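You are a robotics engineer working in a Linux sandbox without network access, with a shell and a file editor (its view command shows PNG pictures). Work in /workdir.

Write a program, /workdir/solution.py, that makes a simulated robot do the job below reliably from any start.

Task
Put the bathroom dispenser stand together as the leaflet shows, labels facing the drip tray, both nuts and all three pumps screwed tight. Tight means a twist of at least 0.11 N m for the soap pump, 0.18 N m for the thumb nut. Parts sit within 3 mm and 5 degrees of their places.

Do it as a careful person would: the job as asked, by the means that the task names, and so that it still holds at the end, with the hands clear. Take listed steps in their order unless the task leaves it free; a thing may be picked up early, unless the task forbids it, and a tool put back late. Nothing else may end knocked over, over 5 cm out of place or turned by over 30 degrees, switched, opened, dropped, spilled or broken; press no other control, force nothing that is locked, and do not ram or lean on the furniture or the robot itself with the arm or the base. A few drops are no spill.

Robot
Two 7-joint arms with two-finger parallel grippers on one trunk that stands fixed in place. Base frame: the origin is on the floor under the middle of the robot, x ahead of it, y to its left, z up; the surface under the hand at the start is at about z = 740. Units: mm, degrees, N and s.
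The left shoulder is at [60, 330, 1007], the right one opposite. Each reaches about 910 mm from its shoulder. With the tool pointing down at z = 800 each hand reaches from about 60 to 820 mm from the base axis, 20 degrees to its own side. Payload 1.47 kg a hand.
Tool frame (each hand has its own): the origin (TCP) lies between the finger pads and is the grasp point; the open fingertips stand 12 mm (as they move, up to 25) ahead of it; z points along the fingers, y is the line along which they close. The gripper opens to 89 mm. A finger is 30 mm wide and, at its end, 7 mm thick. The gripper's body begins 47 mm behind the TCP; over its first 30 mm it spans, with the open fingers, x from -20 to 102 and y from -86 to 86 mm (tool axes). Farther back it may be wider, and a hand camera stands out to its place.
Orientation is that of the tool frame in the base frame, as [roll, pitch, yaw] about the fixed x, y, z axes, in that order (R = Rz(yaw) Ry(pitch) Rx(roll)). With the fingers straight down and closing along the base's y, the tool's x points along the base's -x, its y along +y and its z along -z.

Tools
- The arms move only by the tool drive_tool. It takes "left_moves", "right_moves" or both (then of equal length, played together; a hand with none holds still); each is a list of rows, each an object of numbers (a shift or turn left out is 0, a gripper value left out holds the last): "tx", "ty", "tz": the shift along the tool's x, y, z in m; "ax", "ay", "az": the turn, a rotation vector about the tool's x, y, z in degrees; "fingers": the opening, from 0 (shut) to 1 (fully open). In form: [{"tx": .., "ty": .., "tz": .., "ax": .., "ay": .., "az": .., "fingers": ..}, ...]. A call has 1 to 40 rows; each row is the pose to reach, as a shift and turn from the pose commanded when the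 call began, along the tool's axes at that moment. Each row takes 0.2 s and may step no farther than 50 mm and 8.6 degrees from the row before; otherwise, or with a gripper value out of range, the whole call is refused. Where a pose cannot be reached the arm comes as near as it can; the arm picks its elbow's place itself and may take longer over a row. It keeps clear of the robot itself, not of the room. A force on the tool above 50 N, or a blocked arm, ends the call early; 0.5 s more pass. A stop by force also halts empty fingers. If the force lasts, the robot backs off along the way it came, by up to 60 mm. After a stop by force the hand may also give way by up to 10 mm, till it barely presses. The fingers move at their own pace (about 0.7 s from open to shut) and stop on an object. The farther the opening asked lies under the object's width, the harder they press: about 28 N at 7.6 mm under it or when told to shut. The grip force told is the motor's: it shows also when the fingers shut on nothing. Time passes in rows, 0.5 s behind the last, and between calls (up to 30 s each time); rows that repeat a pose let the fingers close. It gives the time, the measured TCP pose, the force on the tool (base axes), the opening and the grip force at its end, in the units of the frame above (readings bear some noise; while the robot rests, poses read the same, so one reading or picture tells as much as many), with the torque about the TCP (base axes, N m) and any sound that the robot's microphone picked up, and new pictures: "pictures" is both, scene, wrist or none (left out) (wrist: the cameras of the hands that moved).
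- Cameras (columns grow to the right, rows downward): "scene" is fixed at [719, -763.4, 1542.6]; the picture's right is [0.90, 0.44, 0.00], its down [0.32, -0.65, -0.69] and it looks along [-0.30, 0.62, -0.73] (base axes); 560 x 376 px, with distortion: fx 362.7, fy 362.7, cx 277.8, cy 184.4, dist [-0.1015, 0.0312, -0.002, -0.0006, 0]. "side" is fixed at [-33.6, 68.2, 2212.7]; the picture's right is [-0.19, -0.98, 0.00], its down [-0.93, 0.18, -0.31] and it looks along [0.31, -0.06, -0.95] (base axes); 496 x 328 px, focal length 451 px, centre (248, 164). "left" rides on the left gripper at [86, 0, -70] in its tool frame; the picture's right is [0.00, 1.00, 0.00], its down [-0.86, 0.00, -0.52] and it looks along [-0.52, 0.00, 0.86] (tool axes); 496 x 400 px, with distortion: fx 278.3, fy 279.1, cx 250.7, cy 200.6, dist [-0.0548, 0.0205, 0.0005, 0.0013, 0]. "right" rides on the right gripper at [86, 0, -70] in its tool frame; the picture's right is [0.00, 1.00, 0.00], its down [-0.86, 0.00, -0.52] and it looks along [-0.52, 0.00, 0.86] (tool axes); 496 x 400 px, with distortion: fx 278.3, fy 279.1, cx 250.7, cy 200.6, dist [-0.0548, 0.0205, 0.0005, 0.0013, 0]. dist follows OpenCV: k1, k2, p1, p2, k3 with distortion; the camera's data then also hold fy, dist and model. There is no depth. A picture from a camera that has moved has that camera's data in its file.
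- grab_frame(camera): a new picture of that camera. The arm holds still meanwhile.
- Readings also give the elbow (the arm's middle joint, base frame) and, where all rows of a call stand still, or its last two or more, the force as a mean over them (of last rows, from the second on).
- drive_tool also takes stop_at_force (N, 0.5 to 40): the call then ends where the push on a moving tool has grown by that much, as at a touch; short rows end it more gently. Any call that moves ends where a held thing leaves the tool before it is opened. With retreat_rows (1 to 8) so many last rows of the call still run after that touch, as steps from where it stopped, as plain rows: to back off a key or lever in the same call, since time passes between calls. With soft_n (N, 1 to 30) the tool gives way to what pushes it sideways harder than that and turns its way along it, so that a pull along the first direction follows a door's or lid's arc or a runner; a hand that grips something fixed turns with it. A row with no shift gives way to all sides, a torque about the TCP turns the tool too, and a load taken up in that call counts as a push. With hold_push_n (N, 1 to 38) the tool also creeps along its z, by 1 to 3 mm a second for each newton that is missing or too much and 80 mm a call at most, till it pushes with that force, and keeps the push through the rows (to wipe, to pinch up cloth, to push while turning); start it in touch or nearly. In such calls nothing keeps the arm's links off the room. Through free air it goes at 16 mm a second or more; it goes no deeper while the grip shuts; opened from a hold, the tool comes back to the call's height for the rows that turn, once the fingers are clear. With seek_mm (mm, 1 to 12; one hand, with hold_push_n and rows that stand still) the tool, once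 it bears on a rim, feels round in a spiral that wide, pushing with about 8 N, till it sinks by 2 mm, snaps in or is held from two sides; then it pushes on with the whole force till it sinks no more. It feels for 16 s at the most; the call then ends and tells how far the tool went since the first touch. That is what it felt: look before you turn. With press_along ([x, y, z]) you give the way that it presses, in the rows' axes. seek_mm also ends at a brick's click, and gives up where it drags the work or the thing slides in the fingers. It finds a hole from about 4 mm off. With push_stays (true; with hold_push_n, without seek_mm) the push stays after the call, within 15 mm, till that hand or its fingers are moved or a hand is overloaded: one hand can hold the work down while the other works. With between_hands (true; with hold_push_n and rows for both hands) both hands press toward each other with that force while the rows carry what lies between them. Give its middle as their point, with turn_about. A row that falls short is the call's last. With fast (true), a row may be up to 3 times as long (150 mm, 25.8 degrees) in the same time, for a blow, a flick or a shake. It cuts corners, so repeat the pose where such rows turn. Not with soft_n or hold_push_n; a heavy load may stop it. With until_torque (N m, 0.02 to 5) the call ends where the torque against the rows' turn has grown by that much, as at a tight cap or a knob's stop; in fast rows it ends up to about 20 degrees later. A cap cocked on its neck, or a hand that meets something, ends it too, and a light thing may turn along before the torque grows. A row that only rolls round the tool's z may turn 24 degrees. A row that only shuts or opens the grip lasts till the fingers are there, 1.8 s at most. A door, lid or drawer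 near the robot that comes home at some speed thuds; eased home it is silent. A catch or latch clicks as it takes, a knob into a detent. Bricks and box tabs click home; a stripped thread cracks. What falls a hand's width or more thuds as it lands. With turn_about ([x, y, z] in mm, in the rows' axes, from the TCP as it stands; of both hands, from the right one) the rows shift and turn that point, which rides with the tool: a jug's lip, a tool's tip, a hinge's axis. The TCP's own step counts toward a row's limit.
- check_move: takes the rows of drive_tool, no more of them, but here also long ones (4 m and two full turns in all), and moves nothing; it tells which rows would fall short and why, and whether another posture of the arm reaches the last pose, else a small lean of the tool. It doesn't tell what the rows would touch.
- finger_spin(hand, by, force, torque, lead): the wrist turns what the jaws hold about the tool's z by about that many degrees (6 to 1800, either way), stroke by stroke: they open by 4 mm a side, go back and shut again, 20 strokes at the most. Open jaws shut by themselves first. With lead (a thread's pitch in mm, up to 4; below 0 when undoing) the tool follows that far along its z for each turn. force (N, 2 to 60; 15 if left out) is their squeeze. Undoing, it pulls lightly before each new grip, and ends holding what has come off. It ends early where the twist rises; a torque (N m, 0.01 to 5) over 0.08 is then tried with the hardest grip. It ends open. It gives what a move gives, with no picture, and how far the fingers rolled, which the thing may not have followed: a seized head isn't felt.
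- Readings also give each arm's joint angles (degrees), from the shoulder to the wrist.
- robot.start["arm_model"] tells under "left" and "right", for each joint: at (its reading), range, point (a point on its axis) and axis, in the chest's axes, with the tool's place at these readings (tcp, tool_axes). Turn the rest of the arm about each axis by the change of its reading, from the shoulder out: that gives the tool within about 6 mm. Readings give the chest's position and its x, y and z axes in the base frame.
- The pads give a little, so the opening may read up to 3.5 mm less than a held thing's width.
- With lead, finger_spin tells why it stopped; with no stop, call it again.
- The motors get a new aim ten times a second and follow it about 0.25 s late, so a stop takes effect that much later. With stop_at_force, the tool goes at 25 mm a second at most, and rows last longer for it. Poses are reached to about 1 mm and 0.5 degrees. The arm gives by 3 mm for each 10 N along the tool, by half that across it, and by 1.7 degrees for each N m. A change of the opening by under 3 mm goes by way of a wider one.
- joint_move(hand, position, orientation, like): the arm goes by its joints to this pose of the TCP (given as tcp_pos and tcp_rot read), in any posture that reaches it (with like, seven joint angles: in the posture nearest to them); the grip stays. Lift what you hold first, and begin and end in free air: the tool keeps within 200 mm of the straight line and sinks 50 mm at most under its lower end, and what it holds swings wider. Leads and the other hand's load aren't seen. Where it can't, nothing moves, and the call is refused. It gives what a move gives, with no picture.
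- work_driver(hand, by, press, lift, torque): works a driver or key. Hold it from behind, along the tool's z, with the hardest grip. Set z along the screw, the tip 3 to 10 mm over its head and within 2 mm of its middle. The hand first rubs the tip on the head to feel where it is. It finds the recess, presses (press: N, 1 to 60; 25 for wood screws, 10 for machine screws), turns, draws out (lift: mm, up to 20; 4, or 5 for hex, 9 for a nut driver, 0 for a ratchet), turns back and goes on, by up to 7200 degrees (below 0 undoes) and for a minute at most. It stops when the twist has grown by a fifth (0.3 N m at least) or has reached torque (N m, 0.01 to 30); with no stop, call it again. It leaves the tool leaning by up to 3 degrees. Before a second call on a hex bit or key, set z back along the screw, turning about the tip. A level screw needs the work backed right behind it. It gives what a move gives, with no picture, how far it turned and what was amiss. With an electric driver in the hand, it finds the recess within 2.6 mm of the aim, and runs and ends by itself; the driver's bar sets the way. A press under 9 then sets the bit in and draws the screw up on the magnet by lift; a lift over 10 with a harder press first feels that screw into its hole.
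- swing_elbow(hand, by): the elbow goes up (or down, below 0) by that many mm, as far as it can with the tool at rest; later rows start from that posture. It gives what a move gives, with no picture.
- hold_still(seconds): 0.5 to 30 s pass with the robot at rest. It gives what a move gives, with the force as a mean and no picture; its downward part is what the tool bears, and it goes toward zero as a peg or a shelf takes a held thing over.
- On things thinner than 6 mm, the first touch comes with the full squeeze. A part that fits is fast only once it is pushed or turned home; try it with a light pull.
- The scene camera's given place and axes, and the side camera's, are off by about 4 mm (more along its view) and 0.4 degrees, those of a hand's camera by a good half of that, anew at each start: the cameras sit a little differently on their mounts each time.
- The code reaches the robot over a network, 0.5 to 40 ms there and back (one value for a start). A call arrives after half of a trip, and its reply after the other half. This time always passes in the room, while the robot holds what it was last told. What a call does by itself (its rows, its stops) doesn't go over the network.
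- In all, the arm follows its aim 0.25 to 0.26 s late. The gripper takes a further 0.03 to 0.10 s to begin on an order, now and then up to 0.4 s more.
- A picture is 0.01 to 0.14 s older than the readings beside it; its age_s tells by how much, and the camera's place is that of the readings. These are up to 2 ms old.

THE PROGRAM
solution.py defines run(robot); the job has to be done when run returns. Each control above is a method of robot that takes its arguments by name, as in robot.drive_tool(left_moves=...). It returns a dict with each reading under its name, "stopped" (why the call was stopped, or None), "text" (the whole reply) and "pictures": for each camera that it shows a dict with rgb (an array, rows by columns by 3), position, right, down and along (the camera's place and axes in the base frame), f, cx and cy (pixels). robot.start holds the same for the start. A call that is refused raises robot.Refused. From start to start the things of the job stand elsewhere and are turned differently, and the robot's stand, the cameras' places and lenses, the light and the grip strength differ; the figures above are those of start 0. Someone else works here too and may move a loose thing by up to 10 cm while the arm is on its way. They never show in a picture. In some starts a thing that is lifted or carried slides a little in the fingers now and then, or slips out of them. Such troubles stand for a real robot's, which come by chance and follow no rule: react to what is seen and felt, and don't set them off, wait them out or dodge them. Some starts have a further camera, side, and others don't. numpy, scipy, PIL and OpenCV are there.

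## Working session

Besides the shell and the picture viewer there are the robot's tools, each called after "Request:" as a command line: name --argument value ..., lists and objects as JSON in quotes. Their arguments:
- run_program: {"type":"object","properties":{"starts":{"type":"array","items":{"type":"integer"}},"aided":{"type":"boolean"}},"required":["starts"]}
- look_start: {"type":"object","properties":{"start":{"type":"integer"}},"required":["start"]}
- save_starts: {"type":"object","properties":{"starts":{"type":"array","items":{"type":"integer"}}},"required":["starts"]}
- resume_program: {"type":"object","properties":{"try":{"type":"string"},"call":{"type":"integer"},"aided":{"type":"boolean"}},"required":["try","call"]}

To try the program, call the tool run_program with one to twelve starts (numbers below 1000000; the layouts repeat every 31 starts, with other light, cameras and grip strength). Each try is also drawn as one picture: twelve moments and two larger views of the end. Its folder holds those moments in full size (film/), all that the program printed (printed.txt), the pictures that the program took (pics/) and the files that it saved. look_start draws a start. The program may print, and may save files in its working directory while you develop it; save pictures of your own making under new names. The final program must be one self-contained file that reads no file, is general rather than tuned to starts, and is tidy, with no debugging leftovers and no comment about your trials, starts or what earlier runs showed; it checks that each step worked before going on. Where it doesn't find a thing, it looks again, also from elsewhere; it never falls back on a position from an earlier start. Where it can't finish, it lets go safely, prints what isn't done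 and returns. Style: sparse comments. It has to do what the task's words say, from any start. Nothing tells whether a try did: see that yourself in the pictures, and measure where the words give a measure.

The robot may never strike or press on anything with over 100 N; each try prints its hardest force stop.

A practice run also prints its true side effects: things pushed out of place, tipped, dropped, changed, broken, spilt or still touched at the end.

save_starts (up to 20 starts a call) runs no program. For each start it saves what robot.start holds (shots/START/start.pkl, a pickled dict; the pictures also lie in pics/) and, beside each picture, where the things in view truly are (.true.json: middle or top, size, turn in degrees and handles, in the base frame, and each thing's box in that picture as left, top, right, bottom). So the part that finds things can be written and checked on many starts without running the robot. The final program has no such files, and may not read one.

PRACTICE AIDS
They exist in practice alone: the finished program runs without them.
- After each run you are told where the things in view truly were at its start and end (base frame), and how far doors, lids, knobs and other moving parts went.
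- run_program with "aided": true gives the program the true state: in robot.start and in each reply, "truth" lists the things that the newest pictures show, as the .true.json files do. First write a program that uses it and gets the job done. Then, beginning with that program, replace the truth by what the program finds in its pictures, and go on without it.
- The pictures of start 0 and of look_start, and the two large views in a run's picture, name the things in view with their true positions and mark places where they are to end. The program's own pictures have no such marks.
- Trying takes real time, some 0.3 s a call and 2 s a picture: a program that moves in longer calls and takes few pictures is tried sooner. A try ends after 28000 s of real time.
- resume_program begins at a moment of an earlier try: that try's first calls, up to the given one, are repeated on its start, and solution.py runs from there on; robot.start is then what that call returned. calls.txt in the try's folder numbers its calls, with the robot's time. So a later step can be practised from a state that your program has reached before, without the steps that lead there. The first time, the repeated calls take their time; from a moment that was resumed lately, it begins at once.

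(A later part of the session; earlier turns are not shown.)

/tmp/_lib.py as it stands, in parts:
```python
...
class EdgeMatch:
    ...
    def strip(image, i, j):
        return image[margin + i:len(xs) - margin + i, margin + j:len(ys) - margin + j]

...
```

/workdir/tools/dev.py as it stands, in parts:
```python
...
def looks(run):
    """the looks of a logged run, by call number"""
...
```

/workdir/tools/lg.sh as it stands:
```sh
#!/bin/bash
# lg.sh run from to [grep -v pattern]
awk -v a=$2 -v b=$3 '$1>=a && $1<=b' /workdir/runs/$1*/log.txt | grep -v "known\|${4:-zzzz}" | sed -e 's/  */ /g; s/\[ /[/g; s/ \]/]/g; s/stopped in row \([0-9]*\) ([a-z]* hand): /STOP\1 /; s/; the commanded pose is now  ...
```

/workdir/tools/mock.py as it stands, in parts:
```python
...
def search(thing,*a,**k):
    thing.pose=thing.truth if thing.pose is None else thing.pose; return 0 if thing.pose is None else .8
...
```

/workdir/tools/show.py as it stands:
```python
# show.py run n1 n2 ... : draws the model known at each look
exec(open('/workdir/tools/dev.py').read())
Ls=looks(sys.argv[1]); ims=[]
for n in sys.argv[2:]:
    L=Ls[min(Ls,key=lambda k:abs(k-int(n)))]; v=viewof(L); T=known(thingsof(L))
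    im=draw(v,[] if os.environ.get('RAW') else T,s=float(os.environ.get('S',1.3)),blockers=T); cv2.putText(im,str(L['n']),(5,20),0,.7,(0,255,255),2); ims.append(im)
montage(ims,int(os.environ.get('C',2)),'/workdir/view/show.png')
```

Request:
run_program --starts '[65,68,75,62]' --aided true

```text
start 65: the program ran to its end; ended at 3545 s after 1390 calls; force stops 0; side effects: none; picture: runs/027_start65/film.png
truly, at the start (base frame, mm): dispenser stand middle [614.0, 58.0, 803.0], turned -87.0 degrees; shampoo bottle middle [593.0, 260.0, 798.0], turned -12.0 degrees; conditioner bottle middle [449.0, 212.0, 798.0], turned 42.0 degrees; body wash bottle middle [454.0, 87.0, 798.0], turned -162.0 degrees; lock bar middle [655.0, 413.0, 757.0], turned -91.0 degrees; drip tray middle [519.0, -321.0, 748.0], turned -99.0 degrees; soap pump middle [804.0, 244.0, 759.0], turned -91.0 degrees; soap pump middle [714.0, -19.0, 758.0], turned 77.0 degrees; soap pump middle [574.0, -380.0, 752.0], turned -7.0 degrees; thumb nut middle [498.0, -24.0, 749.0], turned 34.0 degrees; thumb nut middle [817.0, -226.0, 749.0], turned -93.0 degrees
truly, at the end (base frame, mm): dispenser stand middle [611.0, 57.0, 803.0], turned -89.0 degrees; shampoo bottle middle [505.0, -61.0, 762.0], turned 33.0 degrees; conditioner bottle middle [470.0, -1.0, 762.0], turned 164.0 degrees; body wash bottle middle [634.0, 2.0, 815.0], turned -88.0 degrees; lock bar middle [429.0, -82.0, 760.0], turned 163.0 degrees; drip tray middle [582.0, 57.0, 760.0], turned -89.0 degrees; soap pump middle [487.0, -92.0, 761.0], turned -15.0 degrees; soap pump middle [643.0, 10.0, 855.0], turned 65.0 degrees; soap pump middle [574.0, -380.0, 752.0], turned -7.0 degrees; thumb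 nut middle [712.0, 300.0, 749.0], turned -87.0 degrees; thumb nut middle [1107.0, -583.0, 752.0], turned 84.0 degrees
the drip tray slipped out
the fingers did not get to the drip tray
the drip tray cannot be taken
the drip tray cannot be taken
the left arm was stopped on its way
the soap pump slipped out
the soap pump slipped out
the soap pump slipped out
the soap pump slipped out
the soap pump does not go home
the soap pump does not go home
the soap pump does not go home
the soap pump does not go home
the soap pump doesn't show in the hand
the soap pump does not go home
the soap pump does not go home
FAILED STEP
the fingers did not get to the soap pump
the fingers did not get round the soap pump
the soap pump is nowhere to be seen
the soap pump is nowhere to be seen
the soap pump is nowhere to be seen
the soap pump is nowhere to be seen
the soap pump is nowhere to be seen
the soap pump is nowhere to be seen
FAILED STEP
Traceback (most recent call last):
  File "solution.py", line 2182, in _si
    def _si(self,*a,**k): return _S.pop('skip',False) or _sits(self,*a,**k)
                                                         ~~~~~^^^^^^^^^^^^^
  File "solution.py", line 2119, in g
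    try: r=f(self,*a,**k)
           ~^^^^^^^^^^^^^
  File "solution.py", line 1888, in sits
    view = self.look_at(part.middle, 220, directions(55, 40)[attempt::3], but=part) if attempt else self.look()
                                                                                                    ~~~~~~~~~^^
  File "solution.py", line 1453, in look
    return self.busy.look(self.area[0, 0])
           ^^^^^^^^^^^^^^
AttributeError: 'NoneType' object has no attribute 'look'
0:88 35:0 35:406 216:40 238:50 269:70 312:28 333:22 349:73 391:387 582:963 960:1378 1390:0 t3545 cpu1068

start 68: the program ran to its end; ended at 3832 s after 1559 calls; force stops 0; side effects: pump2 on the floor; picture: runs/027_start68/film.png
truly, at the start (base frame, mm): dispenser stand middle [556.0, -100.0, 803.0], turned 84.0 degrees; shampoo bottle middle [490.0, 403.0, 798.0], turned 69.0 degrees; conditioner bottle middle [442.0, 114.0, 798.0], turned -150.0 degrees; body wash bottle middle [604.0, 104.0, 798.0], turned 110.0 degrees; lock bar middle [623.0, 309.0, 757.0], turned -84.0 degrees; drip tray middle [431.0, -134.0, 748.0], turned -92.0 degrees; soap pump middle [667.0, -32.0, 758.0], turned 19.0 degrees; soap pump middle [794.0, -413.0, 758.0], turned 82.0 degrees; soap pump middle [500.0, -393.0, 752.0], turned 22.0 degrees; thumb nut middle [705.0, 54.0, 749.0], turned 124.0 degrees; thumb nut middle [668.0, -173.0, 749.0], turned -13.0 degrees; pump holder middle [720.0, -345.0, 779.0], turned -98.0 degrees
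truly, at the end (base frame, mm): dispenser stand middle [556.0, -105.0, 803.0], turned 86.0 degrees; shampoo bottle middle [528.0, -173.0, 810.0], turned 86.0 degrees; conditioner bottle middle [535.0, -102.0, 810.0], turned 86.0 degrees; body wash bottle middle [540.0, -33.0, 810.0], turned 86.0 degrees; lock bar middle [535.0, -104.0, 851.0], turned -94.0 degrees; drip tray middle [585.0, -111.0, 765.0], turned -97.0 degrees; soap pump middle [538.0, -174.0, 845.0], turned 86.0 degrees; soap pump middle [549.0, -37.0, 845.0], turned 67.0 degrees; soap pump middle [-719.0, -546.0, 18.0], turned -166.0 degrees; thumb nut middle [630.0, 4.0, 753.0], turned 90.0 degrees; thumb nut middle [525.0, -229.0, 871.0], turned -46.0 degrees
the drip tray slipped out
the drip tray slipped out
the fingers did not get to the drip tray
the shampoo slipped out
the thumb nut did not stay on its thread
the thumb nut did not stay on its thread
the thumb nut is nowhere to be seen
the thumb nut is nowhere to be seen
the thumb nut is nowhere to be seen
the thumb nut cannot be taken
the thumb nut cannot be taken
the fingers missed the thumb nut
FAILED STEP
the soap pump slipped out
the soap pump slipped out
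the soap pump is nowhere to be seen
the soap pump is nowhere to be seen
the soap pump is nowhere to be seen
the soap pump is nowhere to be seen
the soap pump is nowhere to be seen
the soap pump cannot be taken
the soap pump is nowhere to be seen
FAILED STEP
the soap pump slipped out
the soap pump slipped out
the soap pump does not go home
the drip tray does not sit in its place
the drip tray cannot be taken
the fingers missed the drip tray
the drip tray cannot be taken
the drip tray cannot be taken
the drip tray cannot be taken
the drip tray cannot be taken
the drip tray cannot be taken
FAILED STEP
0:89 35:0 35:205 132:140 211:34 237:41 260:24 277:28 294:938 707:252 841:1099 1150:467 1393:481 t3832 cpu1340

start 75: the program ran to its end; ended at 4481 s after 1665 calls; force stops 0; side effects: pump1 on the floor; pump2 on the floor; picture: runs/027_start75/film.png
truly, at the start (base frame, mm): dispenser stand middle [518.0, 25.0, 803.0], turned -149.0 degrees; shampoo bottle middle [524.0, 349.0, 798.0], turned 11.0 degrees; conditioner bottle middle [497.0, 437.0, 798.0], turned 91.0 degrees; body wash bottle middle [761.0, 88.0, 798.0], turned 126.0 degrees; lock bar middle [605.0, 303.0, 757.0], turned -91.0 degrees; drip tray middle [476.0, -202.0, 748.0], turned -92.0 degrees; soap pump middle [722.0, -282.0, 758.0], turned -47.0 degrees; soap pump middle [496.0, -369.0, 758.0], turned 164.0 degrees; soap pump middle [572.0, -251.0, 758.0], turned 4.0 degrees; thumb nut middle [852.0, -296.0, 749.0], turned 108.0 degrees; thumb nut middle [415.0, -166.0, 749.0], turned -15.0 degrees; pump holder middle [652.0, -266.0, 779.0], turned -88.0 degrees
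truly, at the end (base frame, mm): 
the drip tray slipped out
the drip tray cannot be taken
the drip tray cannot be taken
the fingers did not get to the drip tray
the shampoo slipped out
the shampoo cannot be taken
the shampoo cannot be taken
the shampoo cannot be taken
the shampoo cannot be taken
the shampoo cannot be taken
the shampoo cannot be taken
the shampoo cannot be taken
FAILED STEP
the lock bar slipped out
the lock bar slipped out
the lock bar does not go home
the lock bar does not go home
the lock bar does not go home
the lock bar does not go home
the lock bar does not go home
the fingers did not get to the lock bar
FAILED STEP
the soap pump slipped out
the soap pump did not stay on its thread
the soap pump is nowhere to be seen
the fingers did not get to the soap pump
the fingers did not get to the soap pump
the fingers did not get to the soap pump
the soap pump cannot be taken
the soap pump is nowhere to be seen
FAILED STEP
the soap pump slipped out
the soap pump is nowhere to be seen
the soap pump is nowhere to be seen
the soap pump is nowhere to be seen
the soap pump is nowhere to be seen
the soap pump is nowhere to be seen
the soap pump is nowhere to be seen
the soap pump cannot be taken
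FAILED STEP
Traceback (most recent call last):
  File "solution.py", line 2182, in _si
    def _si(self,*a,**k): return _S.pop('skip',False) or _sits(self,*a,**k)
                                                         ~~~~~^^^^^^^^^^^^^
  File "solution.py", line 2119, in g
    try: r=f(self,*a,**k)
           ~^^^^^^^^^^^^^
  File "solution.py", line 1888, in sits
    view = self.look_at(part.middle, 220, directions(55, 40)[attempt::3], but=part) if attempt else self.look()
                                                                                                    ~~~~~~~~~^^
  File "solution.py", line 1453, in look
    return self.busy.look(self.area[0, 0])
           ^^^^^^^^^^^^^^
AttributeError: 'NoneType' object has no attribute 'look'
0:88 35:0 35:373 199:199 271:32 290:32 308:756 756:1029 1096:1911 1665:0 t4481 cpu1942

start 62: the program ran to its end; ended at 4668 s after 1755 calls; force stops 1, the hardest at 50 N; side effects: none; picture: runs/027_start62/film.png
truly, at the start (base frame, mm): dispenser stand middle [570.0, -117.0, 803.0], turned -164.0 degrees; shampoo bottle middle [448.0, 69.0, 798.0], turned 142.0 degrees; conditioner bottle middle [325.0, 187.0, 798.0], turned 67.0 degrees; body wash bottle middle [322.0, 4.0, 798.0], turned 33.0 degrees; lock bar middle [442.0, 298.0, 757.0], turned -71.0 degrees; drip tray middle [405.0, -347.0, 748.0], turned -100.0 degrees; soap pump middle [386.0, -110.0, 758.0], turned -139.0 degrees; soap pump middle [451.0, -365.0, 752.0], turned -16.0 degrees; soap pump middle [692.0, -329.0, 758.0], turned -159.0 degrees; thumb nut middle [389.0, -489.0, 749.0], turned -35.0 degrees; thumb nut middle [746.0, -365.0, 749.0], turned 141.0 degrees; pump holder middle [532.0, -360.0, 779.0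], turned -90.0 degrees
truly, at the end (base frame, mm): dispenser stand middle [561.0, -81.0, 803.0], turned -178.0 degrees; shampoo bottle middle [631.0, -100.0, 810.0], turned -177.0 degrees; conditioner bottle middle [561.0, -103.0, 810.0], turned -178.0 degrees; body wash bottle middle [493.0, -105.0, 810.0], turned -178.0 degrees; lock bar middle [562.0, -103.0, 851.0], turned -178.0 degrees; drip tray middle [560.0, -51.0, 760.0], turned -178.0 degrees; soap pump middle [571.0, -102.0, 851.0], turned 95.0 degrees; soap pump middle [490.0, -115.0, 851.0], turned -15.0 degrees; soap pump middle [631.0, -90.0, 845.0], turned -180.0 degrees; thumb nut middle [454.0, -240.0, 749.0], turned 33.0 degrees; thumb nut middle [687.0, -97.0, 863.0], turned 116.0 degrees
the drip tray slipped out
the conditioner slipped out
the conditioner slipped out
the thumb nut slipped out
the thumb nut is nowhere to be seen
the thumb nut slipped out
the fingers did not get round the thumb nut
the thumb nut is nowhere to be seen
the thumb nut cannot be taken
the thumb nut is nowhere to be seen
the thumb nut is nowhere to be seen
the thumb nut is nowhere to be seen
the thumb nut is nowhere to be seen
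FAILED STEP
the soap pump slipped out
the fingers did not get round the soap pump
the soap pump cannot be taken
the soap pump cannot be taken
the soap pump is nowhere to be seen
the soap pump is nowhere to be seen
the soap pump cannot be taken
the soap pump cannot be taken
the soap pump is nowhere to be seen
FAILED STEP
the soap pump did not stay on its thread
the soap pump is nowhere to be seen
the soap pump is nowhere to be seen
the soap pump is nowhere to be seen
the soap pump is nowhere to be seen
the soap pump is nowhere to be seen
the left arm was stopped on its way
the soap pump is nowhere to be seen
FAILED STEP
Traceback (most recent call last):
  File "solution.py", line 2182, in _si
    def _si(self,*a,**k): return _S.pop('skip',False) or _sits(self,*a,**k)
                                                         ~~~~~^^^^^^^^^^^^^
  File "solution.py", line 2119, in g
    try: r=f(self,*a,**k)
           ~^^^^^^^^^^^^^
  File "solution.py", line 1888, in sits
    view = self.look_at(part.middle, 220, directions(55, 40)[attempt::3], but=part) if attempt else self.look()
                                                                                                    ~~~~~~~~~^^
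  File "solution.py", line 1453, in look
    return self.busy.look(self.area[0, 0])
           ^^^^^^^^^^^^^^
AttributeError: 'NoneType' object has no attribute 'look'
0:89 35:0 35:39 59:36 78:186 166:40 189:28 211:259 350:1152 867:229 985:1519 1463:1012 1755:0 t4668 cpu1895
```

```bash
cd /workdir && for r in 65 68 75 62; do echo == $r; grep -h "DROP\|!! install\|!! fasten\|= hunt\|!! hunt\|FAILED" runs/027_start$r/log.txt | sed 's/  */ /g; s/\[ /[/g' | cut -c1-165 | awk '{k=$3$4$5$6$7$8$9; if(k!=p) print; p=k}' | head -42; done
```

```text
== 65
 44 110.3 DROP drip tray [582.3 59.2 802.1] 0/2
 45 111.5 !! install the drip tray slipped out
 85 190.0 = hunt drip tray [508.1 -234.6 870.6] yaw144.3 tilt26.1 | true [583.0, 57.0, 760.0] -87.0 0 err[-74.9 -291.6 110.6] cpu34
 129 281.8 = hunt drip tray [581.2 59. 760.6] yaw92.9 tilt7.0 | true [583.0, 57.0, 760.0] -87.0 0 err[-1.8 2. 0.6] cpu32
 140 313.6 = hunt thumb nut [497.8 -23.3 748.7] yaw0.0 tilt0.0 | true [498.0, -24.0, 749.0] 34.0 0 err[-0.2 0.7 -0.3] cpu3
 146 333.2 !! install the fingers did not get to the drip tray
 152 340.9 = hunt drip tray [581.1 57.7 759.9] yaw92.9 tilt7.8 | true [583.0, 57.0, 760.0] -87.0 0 err[-1.9 0.7 -0.1] cpu9
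 152 340.9 !! install the drip tray cannot be taken
 196 447.0 = hunt drip tray [599.1 -78.5 790.7] yaw106.4 tilt91.4 | true [583.0, 57.0, 760.0] -87.0 0 err[16.1 -135.5 30.7] cpu32
 196 447.0 !! install the drip tray cannot be taken
 215 494.4 = hunt drip tray [582. 59.1 760. ] yaw92.8 tilt3.3 | true [583.0, 57.0, 760.0] -87.0 0 err[-1. 2.1 -0. ] cpu18
 253 566.4 DROP conditioner [635.3 58.1 846.1] 0/8
 278 607.6 DROP body wash [639.9 -9.5 889.4] 14/16
 279 608.7 !! install the left arm was stopped on its way
 377 752.9 DROP thumb nut [641.9 -66.6 898.8] 0/1
 415 833.7 DROP soap pump [572.1 -131.1 962.6] 8/25
 416 834.8 !! fasten the soap pump slipped out
 426 851.2 = hunt soap pump [504.9 -185.1 757.4] yaw-42.2 tilt89.7 | true [504.0, -186.0, 752.0] 140.0 90 err[0.9 0.9 5.4] cpu14
 440 894.2 DROP soap pump [625.2 113.3 960.4] 0/1
 441 895.3 !! fasten the soap pump slipped out
 461 939.9 = hunt soap pump [719.2 310.1 758.6] yaw-64.6 tilt102.5 | true [720.0, 309.0, 758.0] -61.0 102 err[-0.8 1.1 0.6] cpu28
 469 968.1 DROP soap pump [669. 209.7 996.4] 12/29
 470 969.2 !! fasten the soap pump slipped out
 488 1014.2 = hunt soap pump [484.1 309.2 769.3] yaw-142.8 tilt102.7 | true [470.0, 304.0, 758.0] 60.0 102 err[14.1 5.2 11.3] cpu28
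 590 1181.2 DROP soap pump [527.8 -165.8 1038.9] 2/20
 591 1182.3 !! fasten the soap pump slipped out
 608 1220.6 = hunt soap pump [481.9 -273. 771. ] yaw-36.9 tilt102.0 | true [482.0, -274.0, 771.0] -37.0 102 err[-0.1 1. 0. ] cpu21
 657 1352.0 !! fasten the soap pump does not go home
 723 1500.1 = hunt soap pump [537. -292.1 759.6] yaw-152.3 tilt102.7 | true [539.0, -293.0, 758.0] -152.0 102 err[-2. 0.9 1.6] cpu10
 765 1621.2 !! fasten the soap pump does not go home
 857 1867.9 !! fasten the soap pump doesn't show in the hand
 902 1992.9 !! fasten the soap pump does not go home
 951 2127.5 FAILED STEP
 979 2186.7 = hunt soap pump [379.3 -196.3 759.4] yaw101.0 tilt102.1 | true [379.0, -196.0, 758.0] 100.0 102 err[0.3 -0.3 1.4] cpu17
 984 2213.6 !! fasten the fingers did not get to the soap pump
 994 2227.0 = hunt soap pump [379.4 -196.4 759.3] yaw100.4 tilt102.1 | true [379.0, -196.0, 758.0] 100.0 102 err[0.4 -0.4 1.3] cpu11
1044 2318.2 !! fasten the fingers did not get round the soap pump
1100 2492.2 !! hunt the soap pump is nowhere to be seen
1337 3340.0 = hunt soap pump [513.7 -113.7 772.4] yaw-118.3 tilt97.1 | true [487.0, -92.0, 761.0] -15.0 90 err[26.7 -21.7 11.4] cpu52
1389 3525.2 !! hunt the soap pump is nowhere to be seen
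1389 3525.2 !! fasten the soap pump is nowhere to be seen
1389 3525.2 FAILED STEP
== 68
 42 107.0 DROP drip tray [571.5 -102.3 958.7] 3/11
 43 108.9 !! install the drip tray slipped out
 59 143.2 = hunt drip tray [429.7 -133.9 748. ] yaw86.2 tilt0.0 | true [430.0, -134.0, 748.0] -94.0 0 err[-0.3 0.1 0. ] cpu20
 66 164.6 DROP drip tray [586.8 -104.8 919.6] 4/11
 67 165.7 !! install the drip tray slipped out
 83 195.4 = hunt drip tray [469.4 -121.5 748. ] yaw86.7 tilt0.0 | true [470.0, -122.0, 748.0] -93.0 0 err[-0.6 0.5 0. ] cpu15
 89 211.8 !! install the fingers did not get to the drip tray
 97 221.8 = hunt drip tray [469.7 -122.6 748. ] yaw86.8 tilt0.0 | true [470.0, -122.0, 748.0] -93.0 0 err[-0.3 -0.6 0. ] cpu10
 141 311.9 DROP shampoo [611.7 60. 1021.7] 8/21
 142 313.1 !! install the shampoo slipped out
 158 346.1 = hunt shampoo [521.3 187.6 760.9] yaw-82.9 tilt90.0 | true [521.0, 187.0, 762.0] 100.0 90 err[0.3 0.6 -1.1] cpu20
 186 409.0 DROP shampoo [528. -167.7 859. ] -1/1
 312 588.3 DROP thumb nut [548.6 29.1 896.8] 0/1
 333 613.9 !! fasten the thumb nut did not stay on its thread
 344 633.7 = hunt thumb nut [553.4 23.2 864.8] yaw-1.4 tilt20.2 | true [553.0, 23.0, 866.0] 85.0 28 err[0.4 0.2 -1.2] cpu5
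 366 671.0 !! fasten the thumb nut did not stay on its thread
 428 814.3 !! hunt the thumb nut is nowhere to be seen
 613 1269.1 = hunt thumb nut [555.1 24.2 867.9] yaw-59.1 tilt117.4 | true [553.0, 26.0, 867.0] 75.0 54 err[2.1 -1.8 0.9] cpu27
 613 1269.1 !! fasten the thumb nut cannot be taken
 656 1371.1 = hunt thumb nut [555.2 23.9 869.1] yaw-88.3 tilt121.7 | true [553.0, 26.0, 867.0] 75.0 54 err[2.2 -2.1 2.1] cpu19
 656 1371.1 !! fasten the thumb nut cannot be taken
 697 1478.5 = hunt thumb nut [554.1 24.9 869.1] yaw-60.8 tilt86.8 | true [553.0, 26.0, 867.0] 75.0 54 err[1.1 -1.1 2.1] cpu28
 706 1498.5 !! fasten the fingers missed the thumb nut
 706 1498.5 FAILED STEP
 719 1529.9 DROP soap pump [524.9 -149. 955.8] 0/1
 720 1531.0 !! fasten the soap pump slipped out
 734 1560.1 = hunt soap pump [498.9 -378.8 759.1] yaw-134.5 tilt102.9 | true [500.0, -379.0, 758.0] -137.0 102 err[-1.1 0.2 1.1] cpu19
 744 1598.9 = hunt soap pump [506.9 -394.8 758.9] yaw43.9 tilt101.7 | true [505.0, -395.0, 758.0] 48.0 102 err[1.9 0.2 0.9] cpu9
 851 1779.0 DROP soap pump [530. -79.6 955.1] 0/2
 852 1780.1 !! fasten the soap pump slipped out
 900 1941.0 !! hunt the soap pump is nowhere to be seen
1104 2689.5 = hunt soap pump [550.1 -251.3 754.5] yaw172.6 tilt93.5 | true [535.0, -168.0, 845.0] 86.0 0 err[15.1 -83.3 -90.5] cpu40
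1106 2709.5 !! fasten the soap pump cannot be taken
1148 2853.7 !! hunt the soap pump is nowhere to be seen
1148 2853.7 FAILED STEP
1172 2911.3 DROP soap pump [554.6 -43.7 1035. ] 20/26
1173 2912.4 !! fasten the soap pump slipped out
1188 2944.1 = hunt soap pump [427.7 -56.7 768.9] yaw119.9 tilt103.1 | true [438.0, -67.0, 758.0] -85.0 102 err[-10.3 10.3 10.9] cpu23
1205 2989.2 DROP soap pump [556. -14.4 891.3] 0/3
1212 3009.4 !! fasten the soap pump slipped out
1231 3053.5 = hunt soap pump [439.3 8.6 766.6] yaw152.7 tilt102.7 | true [438.0, 10.0, 758.0] 24.0 102 err[1.3 -1.4 8.6] cpu22
1268 3153.7 !! fasten the soap pump does not go home
== 75
 48 112.3 DROP drip tray [504. 53.9 798. ] -2/1
 49 113.5 !! install the drip tray slipped out
 57 123.2 = hunt drip tray [501.5 50.2 762. ] yaw-149.4 tilt1.3 | true [502.0, 51.0, 760.0] -149.0 0 err[-0.5 -0.8 2. ] cpu10
 61 144.7 !! install the drip tray cannot be taken
 107 244.7 = hunt drip tray [543. -88.1 824.5] yaw144.6 tilt28.0 | true [502.0, 51.0, 760.0] -149.0 0 err[41. -139.1 64.5] cpu38
 156 356.2 = hunt drip tray [544.7 -89.2 825.2] yaw144.4 tilt27.8 | true [502.0, 51.0, 760.0] -149.0 0 err[42.7 -140.2 65.2] cpu34
 177 409.0 = hunt drip tray [501.5 50. 761.9] yaw-149.2 tilt0.5 | true [502.0, 51.0, 760.0] -149.0 0 err[-0.5 -1. 1.9] cpu12
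 177 409.0 !! install the drip tray cannot be taken
 185 426.9 = hunt drip tray [501.7 50.8 761.8] yaw30.9 tilt0.8 | true [502.0, 51.0, 760.0] -149.0 0 err[-0.3 -0.2 1.8] cpu11
 190 448.4 !! install the fingers did not get to the drip tray
 198 461.0 = hunt drip tray [500.1 50.6 759.7] yaw30.6 tilt2.0 | true [502.0, 51.0, 760.0] -149.0 0 err[-1.9 -0.4 -0.3] cpu10
 206 488.7 DROP shampoo [588.1 40.8 891.2] 24/28
 207 489.8 !! install the shampoo slipped out
 215 497.5 = hunt shampoo [678.3 -13.5 761.5] yaw116.2 tilt91.1 | true [678.0, -13.0, 762.0] -70.0 90 err[0.3 -0.5 -0.5] cpu8
 215 497.5 !! install the shampoo cannot be taken
 225 527.5 = hunt shampoo [678.4 -13.1 761.1] yaw-148.4 tilt91.4 | true [678.0, -13.0, 762.0] -70.0 90 err[0.4 -0.1 -0.9] cpu6
 229 542.2 !! install the shampoo cannot be taken
 235 556.2 = hunt shampoo [678.6 -12.8 761.5] yaw116.3 tilt90.6 | true [678.0, -13.0, 762.0] -70.0 90 err[0.6 0.2 -0.5] cpu7
 237 565.4 !! install the shampoo cannot be taken
 243 579.3 = hunt shampoo [678.4 -13. 761.7] yaw116.3 tilt90.5 | true [678.0, -13.0, 762.0] -70.0 90 err[0.4 0. -0.3] cpu7
 245 588.8 !! install the shampoo cannot be taken
 251 603.2 = hunt shampoo [678.4 -12.9 761.7] yaw116.4 tilt90.7 | true [678.0, -13.0, 762.0] -70.0 90 err[0.4 0.1 -0.3] cpu7
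 253 612.3 !! install the shampoo cannot be taken
 259 627.3 = hunt shampoo [678.3 -12.9 761.6] yaw116.2 tilt90.6 | true [678.0, -13.0, 762.0] -70.0 90 err[0.3 0.1 -0.4] cpu7
 261 637.0 !! install the shampoo cannot be taken
 267 650.8 = hunt shampoo [678.3 -12.7 761.4] yaw116.3 tilt90.6 | true [678.0, -13.0, 762.0] -70.0 90 err[0.3 0.3 -0.6] cpu7
 269 660.3 !! install the shampoo cannot be taken
 269 660.3 FAILED STEP
 315 755.0 DROP lock bar [527.4 6.7 926.4] 12/16
 316 756.1 !! install the lock bar slipped out
 334 795.6 = hunt lock bar [516.3 144. 750. ] yaw-174.9 tilt5.3 | true [516.0, 144.0, 750.0] -175.0 6 err[0.3 0. -0. ] cpu27
 350 831.7 DROP lock bar [528.3 6.4 924.9] 0/2
 351 832.8 !! install the lock bar slipped out
 361 846.4 = hunt lock bar [529. 6. 866.] yaw30.6 tilt6.4 | true [529.0, 6.0, 866.0] -149.0 6 err[-0. -0. 0.] cpu15
 416 935.4 !! install the lock bar does not go home
 749 1469.2 = hunt lock bar [597.8 -41.8 743. ] yaw45.4 tilt0.0 cpu13
 755 1495.0 !! install the fingers did not get to the lock bar
 755 1495.0 FAILED STEP
 766 1528.2 DROP soap pump [511.9 21.4 965.5] 3/4
 767 1529.3 !! fasten the soap pump slipped out
 777 1546.3 = hunt soap pump [568.9 30.4 798.6] yaw18.0 tilt134.0 cpu14
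 818 1641.2 !! fasten the soap pump did not stay on its thread
== 62
 47 111.9 DROP drip tray [609.4 -72.5 798.1] 0/1
 48 113.0 !! install the drip tray slipped out
 58 128.1 = hunt drip tray [561.5 -86.9 759.9] yaw-164.1 tilt3.9 | true [562.0, -87.0, 760.0] -164.0 0 err[-0.5 0.1 -0.1] cpu12
 86 182.4 DROP conditioner [542.5 -46.3 914.4] 20/34
 87 183.5 !! install the conditioner slipped out
 103 215.3 = hunt conditioner [507.3 109.5 762.1] yaw-0.8 tilt90.2 | true [507.0, 110.0, 762.0] 98.0 90 err[0.3 -0.5 0.1] cpu17
 122 261.5 DROP conditioner [566.2 -116.2 911.8] 14/21
 123 262.8 !! install the conditioner slipped out
 141 295.9 = hunt conditioner [480.3 27.9 761.5] yaw-152.8 tilt90.8 | true [480.0, 28.0, 762.0] -153.0 90 err[0.3 -0.1 -0.5] cpu21
 223 441.9 DROP thumb nut [698. -103.8 936.1] 0/1
 224 443.0 !! fasten the thumb nut slipped out
 285 564.1 !! hunt the thumb nut is nowhere to be seen
 292 580.6 = hunt thumb nut [697.8 -103.7 870.9] yaw-0.0 tilt0.5 | true [698.0, -104.0, 871.0] 154.0 0 err[-0.2 0.3 -0.1] cpu3
 366 700.3 DROP thumb nut [457. -172.2 896.8] 0/1
 368 702.5 !! fasten the thumb nut slipped out
 386 734.1 = hunt thumb nut [470. -299.1 748.7] yaw0.0 tilt0.0 | true [468.0, -299.0, 754.0] 80.0 90 err[2. -0.1 -5.3] cpu8
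 411 788.7 !! fasten the fingers did not get round the thumb nut
 485 944.1 !! hunt the thumb nut is nowhere to be seen
 520 1021.9 = hunt thumb nut [460.6 -185.6 868.4] yaw-120.0 tilt148.0 | true [461.0, -186.0, 868.0] 82.0 89 err[-0.4 0.4 0.4] cpu17
 520 1021.9 !! fasten the thumb nut cannot be taken
 580 1184.7 !! hunt the thumb nut is nowhere to be seen
 638 1318.0 = hunt thumb nut [431.7 -402.7 748.7] yaw-0.0 tilt0.0 | true [461.0, -186.0, 868.0] 82.0 89 err[-29.3 -216.7 -119.3] cpu39
 724 1512.7 !! hunt the thumb nut is nowhere to be seen
 724 1512.7 !! fasten the thumb nut is nowhere to be seen
 787 1651.6 !! hunt the thumb nut is nowhere to be seen
 866 1829.3 FAILED STEP
 878 1868.9 DROP soap pump [646.3 -127.7 938.4] 1/2
 879 1870.0 !! fasten the soap pump slipped out
 896 1906.5 = hunt soap pump [525.3 -29.2 761.5] yaw-154.9 tilt98.1 | true [525.0, -29.0, 762.0] -149.0 97 err[0.3 -0.2 -0.5] cpu23
 909 1941.5 = hunt soap pump [517.9 52.3 759. ] yaw-46.1 tilt102.9 | true [520.0, 53.0, 758.0] -43.0 102 err[-2.1 -0.7 1. ] cpu15
1066 2192.8 !! fasten the fingers did not get round the soap pump
1120 2334.7 = hunt soap pump [582.2 -104.2 769.4] yaw103.8 tilt95.4 | true [585.0, -132.0, 851.0] 125.0 0 err[-2.8 27.8 -81.6] cpu92
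1169 2505.9 = hunt soap pump [582.6 -108.8 768.2] yaw105.2 tilt94.9 | true [587.0, -136.0, 851.0] 125.0 0 err[-4.4 27.2 -82.8] cpu88
1169 2505.9 !! fasten the soap pump cannot be taken
1215 2673.2 = hunt soap pump [533.2 -126. 777.7] yaw110.9 tilt103.1 | true [588.0, -137.0, 851.0] 114.0 0 err[-54.8 11. -73.3] cpu76
1215 2673.2 !! fasten the soap pump cannot be taken
1266 2871.2 !! hunt the soap pump is nowhere to be seen
1366 3219.6 = hunt soap pump [582.2 -100. 777.5] yaw-17.4 tilt93.7 | true [588.0, -138.0, 851.0] 113.0 0 err[-5.8 38. -73.5] cpu79
1366 3219.6 !! fasten the soap pump cannot be taken
1411 3387.0 = hunt soap pump [533. -125.9 778.5] yaw111.8 tilt107.6 | true [588.0, -138.0, 851.0] 113.0 0 err[-55. 12.1 -72.5] cpu87
1411 3387.0 !! fasten the soap pump cannot be taken
1462 3591.9 !! hunt the soap pump is nowhere to be seen
```

```bash
cd /workdir && for r in runs/02[45]* runs/027*; do grep -B3 -h "held thing left" $r/log.txt | grep "held thing left\|drive" | tail -99 | sed 's/  */ /g; s/\[ /[/g' | sed 's/q\[.*T\[[^]]*\]//; s/stopped in//; s/; the comm.*//' | cut -c1-170 | sed "s|^|${r#runs/}|" | grep -B1 "held thing"; done
```

```text
024_start0 272 513.1 > l drive1 [0. 0. 0. 0. 0. 0.] @[432.8 330.6 781.7]  w38.0
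024_start0 273 515.8 > l drive2 [-0. -0. -45. 0. -0. -0.] {'stop_at_force': 14} @[432.9 329.4 827. ]  w0.2  row 2 (left hand): the held thing left the tool
024_start13 175 288.4 > l drive2 [0. 0. -45. 0. 0. 0.] {'stop_at_force': 14} @[525.5 349.5 870.8]  w43.9
024_start13 176 290.8 > l drive27 [8. 316. -13.9 -0. 0. 159.4] @[546.5 308.2 1003.6]  w0.0  row 8 (left hand): the held thing left the tool
024_start29 221 353.9 > l drive2 [0. 0. -45. 0. -0. 0.] {'stop_at_force': 14} @[477.8 239.1 872.5]  w21.4
024_start29 222 357.0 > l drive15 [262.8 217.7 -11.7 0. -0. -51.4] @[514.1 -60. 999. ]  w0.0 heard: thud  row 12 (left hand): the held thing left the tool
025_start37 78 173.8 > r drive2 [0. 0. -45. 0. 0. 0.] {'stop_at_force': 14} @[442.2 114.5 874. ]  w44.1
025_start37 79 176.9 > r drive24 [-22.6 231.1 -16.5 -0. -0. 124.8] @[491.6 32.1 993.4]  w0.0 heard: thud  row 12 (right hand): the held thing left the tool
--
025_start37 221 390.0 > r drive1 [5.5 -1.6 -1.4 0. 0. 0. ] {'stop_at_force': 6} @[522.5 -223.5 882.8]  w38.9
025_start37 222 391.1 > r drive1 [0. 0. 0. 0. 0. 0.] @[515. -226.8 879.7]  w26.3  row 1 (right hand): the held thing left the tool
--
025_start37 246 416.8 > r drive3 [0. 0. 0. 0. 0. 3.5] @[521.9 -235.7 884.6]  w0.2
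025_start37 247 417.8 > r drive3 [0. 0. 0. 0. 0. 3.5] @[521.9 -236. 884.7]  w0.2  row 3 (right hand): the held thing left the tool
025_start44 44 117.2 > r drive4 [-3.6 -0.7 -26.1 -0.3 3.3 -0.1] @[501. 53.4 832.3]  w0.1  row 1 (right hand): the held thing left the tool
025_start60 44 115.6 > r drive1 [0.2 0.9 2.9 0.6 -0.9 -0.1] @[448.6 -106.2 829.1]  w33.8
025_start60 45 117.2 > r drive2 [0.4 0.3 28. -0. -0. -0. ] {'stop_at_force': 6} @[448.4 -107.2 809.5]  w0.1  row 2 (right hand): the held thing left the tool
027_start62 367 701.4 > r drive1 [0. 0. 0. 0. 0. 0.] @[458. -171.3 900.5]  w19.0
027_start62 368 702.5 > r drive2 [-2.6 -1.4 -34.7 0.2 -0.1 -0.1] @[455.2 -171.5 919.9]  w0.1 heard: thud  row 2 (right hand): the held thing left the tool
027_start651030 2296.5 > l drive1 [0. 0. 0. 0. 0. 0.] @[635.4 -12. 887. ]  w32.0
027_start651031 2298.6 > l drive6 [0. 0. 0. 0. 0. -140.9] @[635.2 -13.8 888.3]  w0.0  row 6 (left hand): the held thing left the tool
027_start651032 2299.7 > l drive1 [0. 0. 3. 0. 0. 0.] {'stop_at_force': 6} @[635.2 -14.2 885.4]  w0.0  row 1 (left hand): the held thing left the tool
027_start751109 2570.5 > r drive1 [0. 0. 0. 0. 0. 0.] @[475.2 -39.6 886.1]  w0.0
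027_start751110 2571.4 > r drive1 [23.9 0. 0. 0. 0. 0. ] @[475. -39.4 898.5]  w0.0  row 1 (right hand): the held thing left the tool
```

```bash
cd /workdir && W=200 tools/lg.sh 027_start65 43 152 "> . d\|edge_sup\|shade_sup" | cut -c1-170 | head -70
```

```text
 43 108.4 look right [586.8 -28.2 901.1]
 43 108.4 = in_hand True drip tray [583.1 55.6 805.5] yaw93.0 tilt0.6 | true [583.0, 57.0, 804.0] -87.0 0 err[0.1 -1.4 1.5] [1.9 0.3 3] 
 43 108.4 = check_stand 
 43 108.4 lower place([582.9 57.1 752] base=stand) False
 44 110.3 DROP drip tray [582.3 59.2 802.1] 0/2
 45 111.5 !! lower the drip tray slipped out
 45 111.5 !! put the drip tray slipped out
 45 111.5 !! bring the drip tray slipped out
 45 111.5 !! install the drip tray slipped out
 47 113.8 hunt drip tray None
 47 113.8 inspect drip tray None 200
 49 115.5 look right [582.5 -96 1022.3]
 51 118.6 look right [525.2 92.8 1060.4]
 53 120.7 look right [654.8 57.8 1060.1]
 53 120.7 search 0.45 
 53 120.7 = spot True drip tray [382.1 108.4 881] yaw148.0 tilt60.6 | true [583.0, 57.0, 760.0] -87.0 0 err[-200.9 51.4 121] cpu7
 55 129.8 look right [537.8 107.9 1021]
 57 133.2 look right [382.8 -45 1021.2]
 59 135.7 look right [348.3 168.9 1061.4]
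 59 135.7 search 0.08 
 59 135.7 = spot False drip tray None cpu9
 59 135.7 = inspect False drip tray None cpu18
 61 147.7 look right [443.1 -129.6 1164.7]
 63 150.1 look right [702.9 -132.2 1163.3]
 65 152.3 look right [700.6 -430.3 1164.3]
 67 154.5 look right [442.8 -440.4 1164.1]
 70 159.7 look left [436.8 129.1 1166.4]
 71 161.1 > l swing0 {'by': 300} @[401.7 130.3 1060.1] q[25 -36 11 144 -15 48 44] F[-0.2 0 0.5] T[-0.03, 0.01, 0.01] w0.0 left hand out of reach, approached as far as the
 73 163.5 look left [697.9 130.3 1165]
 75 165.7 look left [698.8 428.6 1167.4]
 77 167.7 look left [438.1 440.4 1166.3]
 77 167.7 search 0.54 
 77 167.7 = spot True drip tray [927.5 -717.5 765.9] yaw-54.1 tilt24.4 | true [583.0, 57.0, 760.0] -87.0 0 err[344.5 -774.5 5.9] cpu6
 77 167.7 inspect drip tray [927.5 -717.5 765.9] yaw-54.1 tilt24.4 | true [583.0, 57.0, 760.0] -87.0 0 err[344.5 -774.5 5.9] 60
 81 180.5 look right [834.4 -459.4 1027.5]
 81 180.5 search 0.13 
 81 180.5 = spot False drip tray None cpu3
 81 180.5 = inspect False drip tray None cpu3
 83 186.7 look right [681.3 -440.3 951.3]
 85 190.0 look right [617.5 -148.1 994]
 85 190.0 search 0.34 
 85 190.0 = spot True drip tray [508.1 -234.6 870.6] yaw144.3 tilt26.1 | true [583.0, 57.0, 760.0] -87.0 0 err[-74.9 -291.6 110.6] cpu7
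 85 190.0 = hunt drip tray [508.1 -234.6 870.6] yaw144.3 tilt26.1 | true [583.0, 57.0, 760.0] -87.0 0 err[-74.9 -291.6 110.6] cpu34
 85 190.0 install drip tray [508.1 -234.6 870.6] yaw144.3 tilt26.1 | true [583.0, 57.0, 760.0] -87.0 0 err[-74.9 -291.6 110.6]
 85 190.0 bring drip tray [508.1 -234.6 870.6] yaw144.3 tilt26.1 | true [583.0, 57.0, 760.0] -87.0 0 err[-74.9 -291.6 110.6]
 85 190.0 = plan_step drip tray [508.1 -234.6 870.6] yaw144.3 tilt26.1 | true [583.0, 57.0, 760.0] -87.0 0 err[-74.9 -291.6 110.6] 
 87 200.6 look right [539.2 -294.9 1044.8]
 87 200.6 = confirm False drip tray [508.1 -234.6 870.6] yaw144.3 tilt26.1 | true [583.0, 57.0, 760.0] -87.0 0 err[-74.9 -291.6 110.6] 
 87 200.6 hunt drip tray [508.1 -234.6 870.6] yaw144.3 tilt26.1 | true [583.0, 57.0, 760.0] -87.0 0 err[-74.9 -291.6 110.6]
 87 200.6 inspect drip tray None 200
 89 202.7 look right [569 -268.7 1058]
 91 204.7 look right [447.4 -199.5 1058.5]
 93 208.4 look right [472.7 -293.7 1057.3]
 95 210.2 look right [542.2 -173.9 1058.9]
 95 210.2 search 0.49 
 95 210.2 = spot True drip tray [303.6 -377.8 834.4] yaw-154.4 tilt36.6 | true [583.0, 57.0, 760.0] -87.0 0 err[-279.4 -434.8 74.4] cpu8
 97 220.0 look right [435.2 -244.6 1018.5]
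 99 222.4 look right [324.3 -438.6 1059]
 101 225.7 look right [418.3 -411.9 1057.5]
 103 231.1 look right [225.7 -299.6 1018.4]
 103 231.1 search 0.13 
 103 231.1 = spot False drip tray None cpu8
 103 231.1 = inspect False drip tray None cpu17
 104 240.6 > r swing0 {'by': 300} @[312.3 -350 975.6] q[20 -62 -14 163 -24 69 -131] F[0.1 0.7 -0.3] T[0.02, 0.01, 0.0] w0.0 right hand out of reach, approached as far as 
 106 245.4 look right [440.3 -128.6 1161.6]
 107 246.7 > r swing0 {'by': 300} @[402.6 -128.2 1059.1] q[16 -38 19 144 -8 46 38] F[-0.1 -0.3 -0.2] T[0.04, 0.01, 0.0] w0.0 right hand out of reach, approached as far as
 109 249.0 look right [699.8 -128.5 1163.4]
 111 251.3 look right [699.5 -430.9 1161.9]
 113 253.5 look right [441 -440.8 1160.6]
 116 258.7 look left [438.1 129.6 1166.9]
```

```bash
cd /workdir && cat > tools/cases.py <<'E'
# collects the view sets of all searches after a loss
exec(open('/workdir/tools/dev.py').read())
import re
def cases(run):
    Ls=looks(run); out=[]; cur=[]
    for line in open(glob.glob(f'/workdir/runs/{run}')[0]+'/log.txt'):
        w=line.split()
        if len(w)<3 or not w[0].isdigit(): continue
        if w[2]=='look': cur.append(int(w[0]))
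        elif w[2] in('inspect','hunt') or w[2]=='=' and w[3] in ('confirm','in_hand','sits'): cur=[]
        elif w[2]=='=' and w[3]=='spot':
            if cur and int(w[0])>40: out.append(dict(run=run,ns=cur,line=line.strip(),name=re.search(r'(True|False) ([a-z ]+?) (\[|None)',line).group(2),stack=Ls[cur[-1]].get('stack')))
            cur=[]
    return Ls,out
E
C=3 S=1.1 python3 tools/show.py 027_start65 49 51 53 85 127 129
```

```text
(no output)
```

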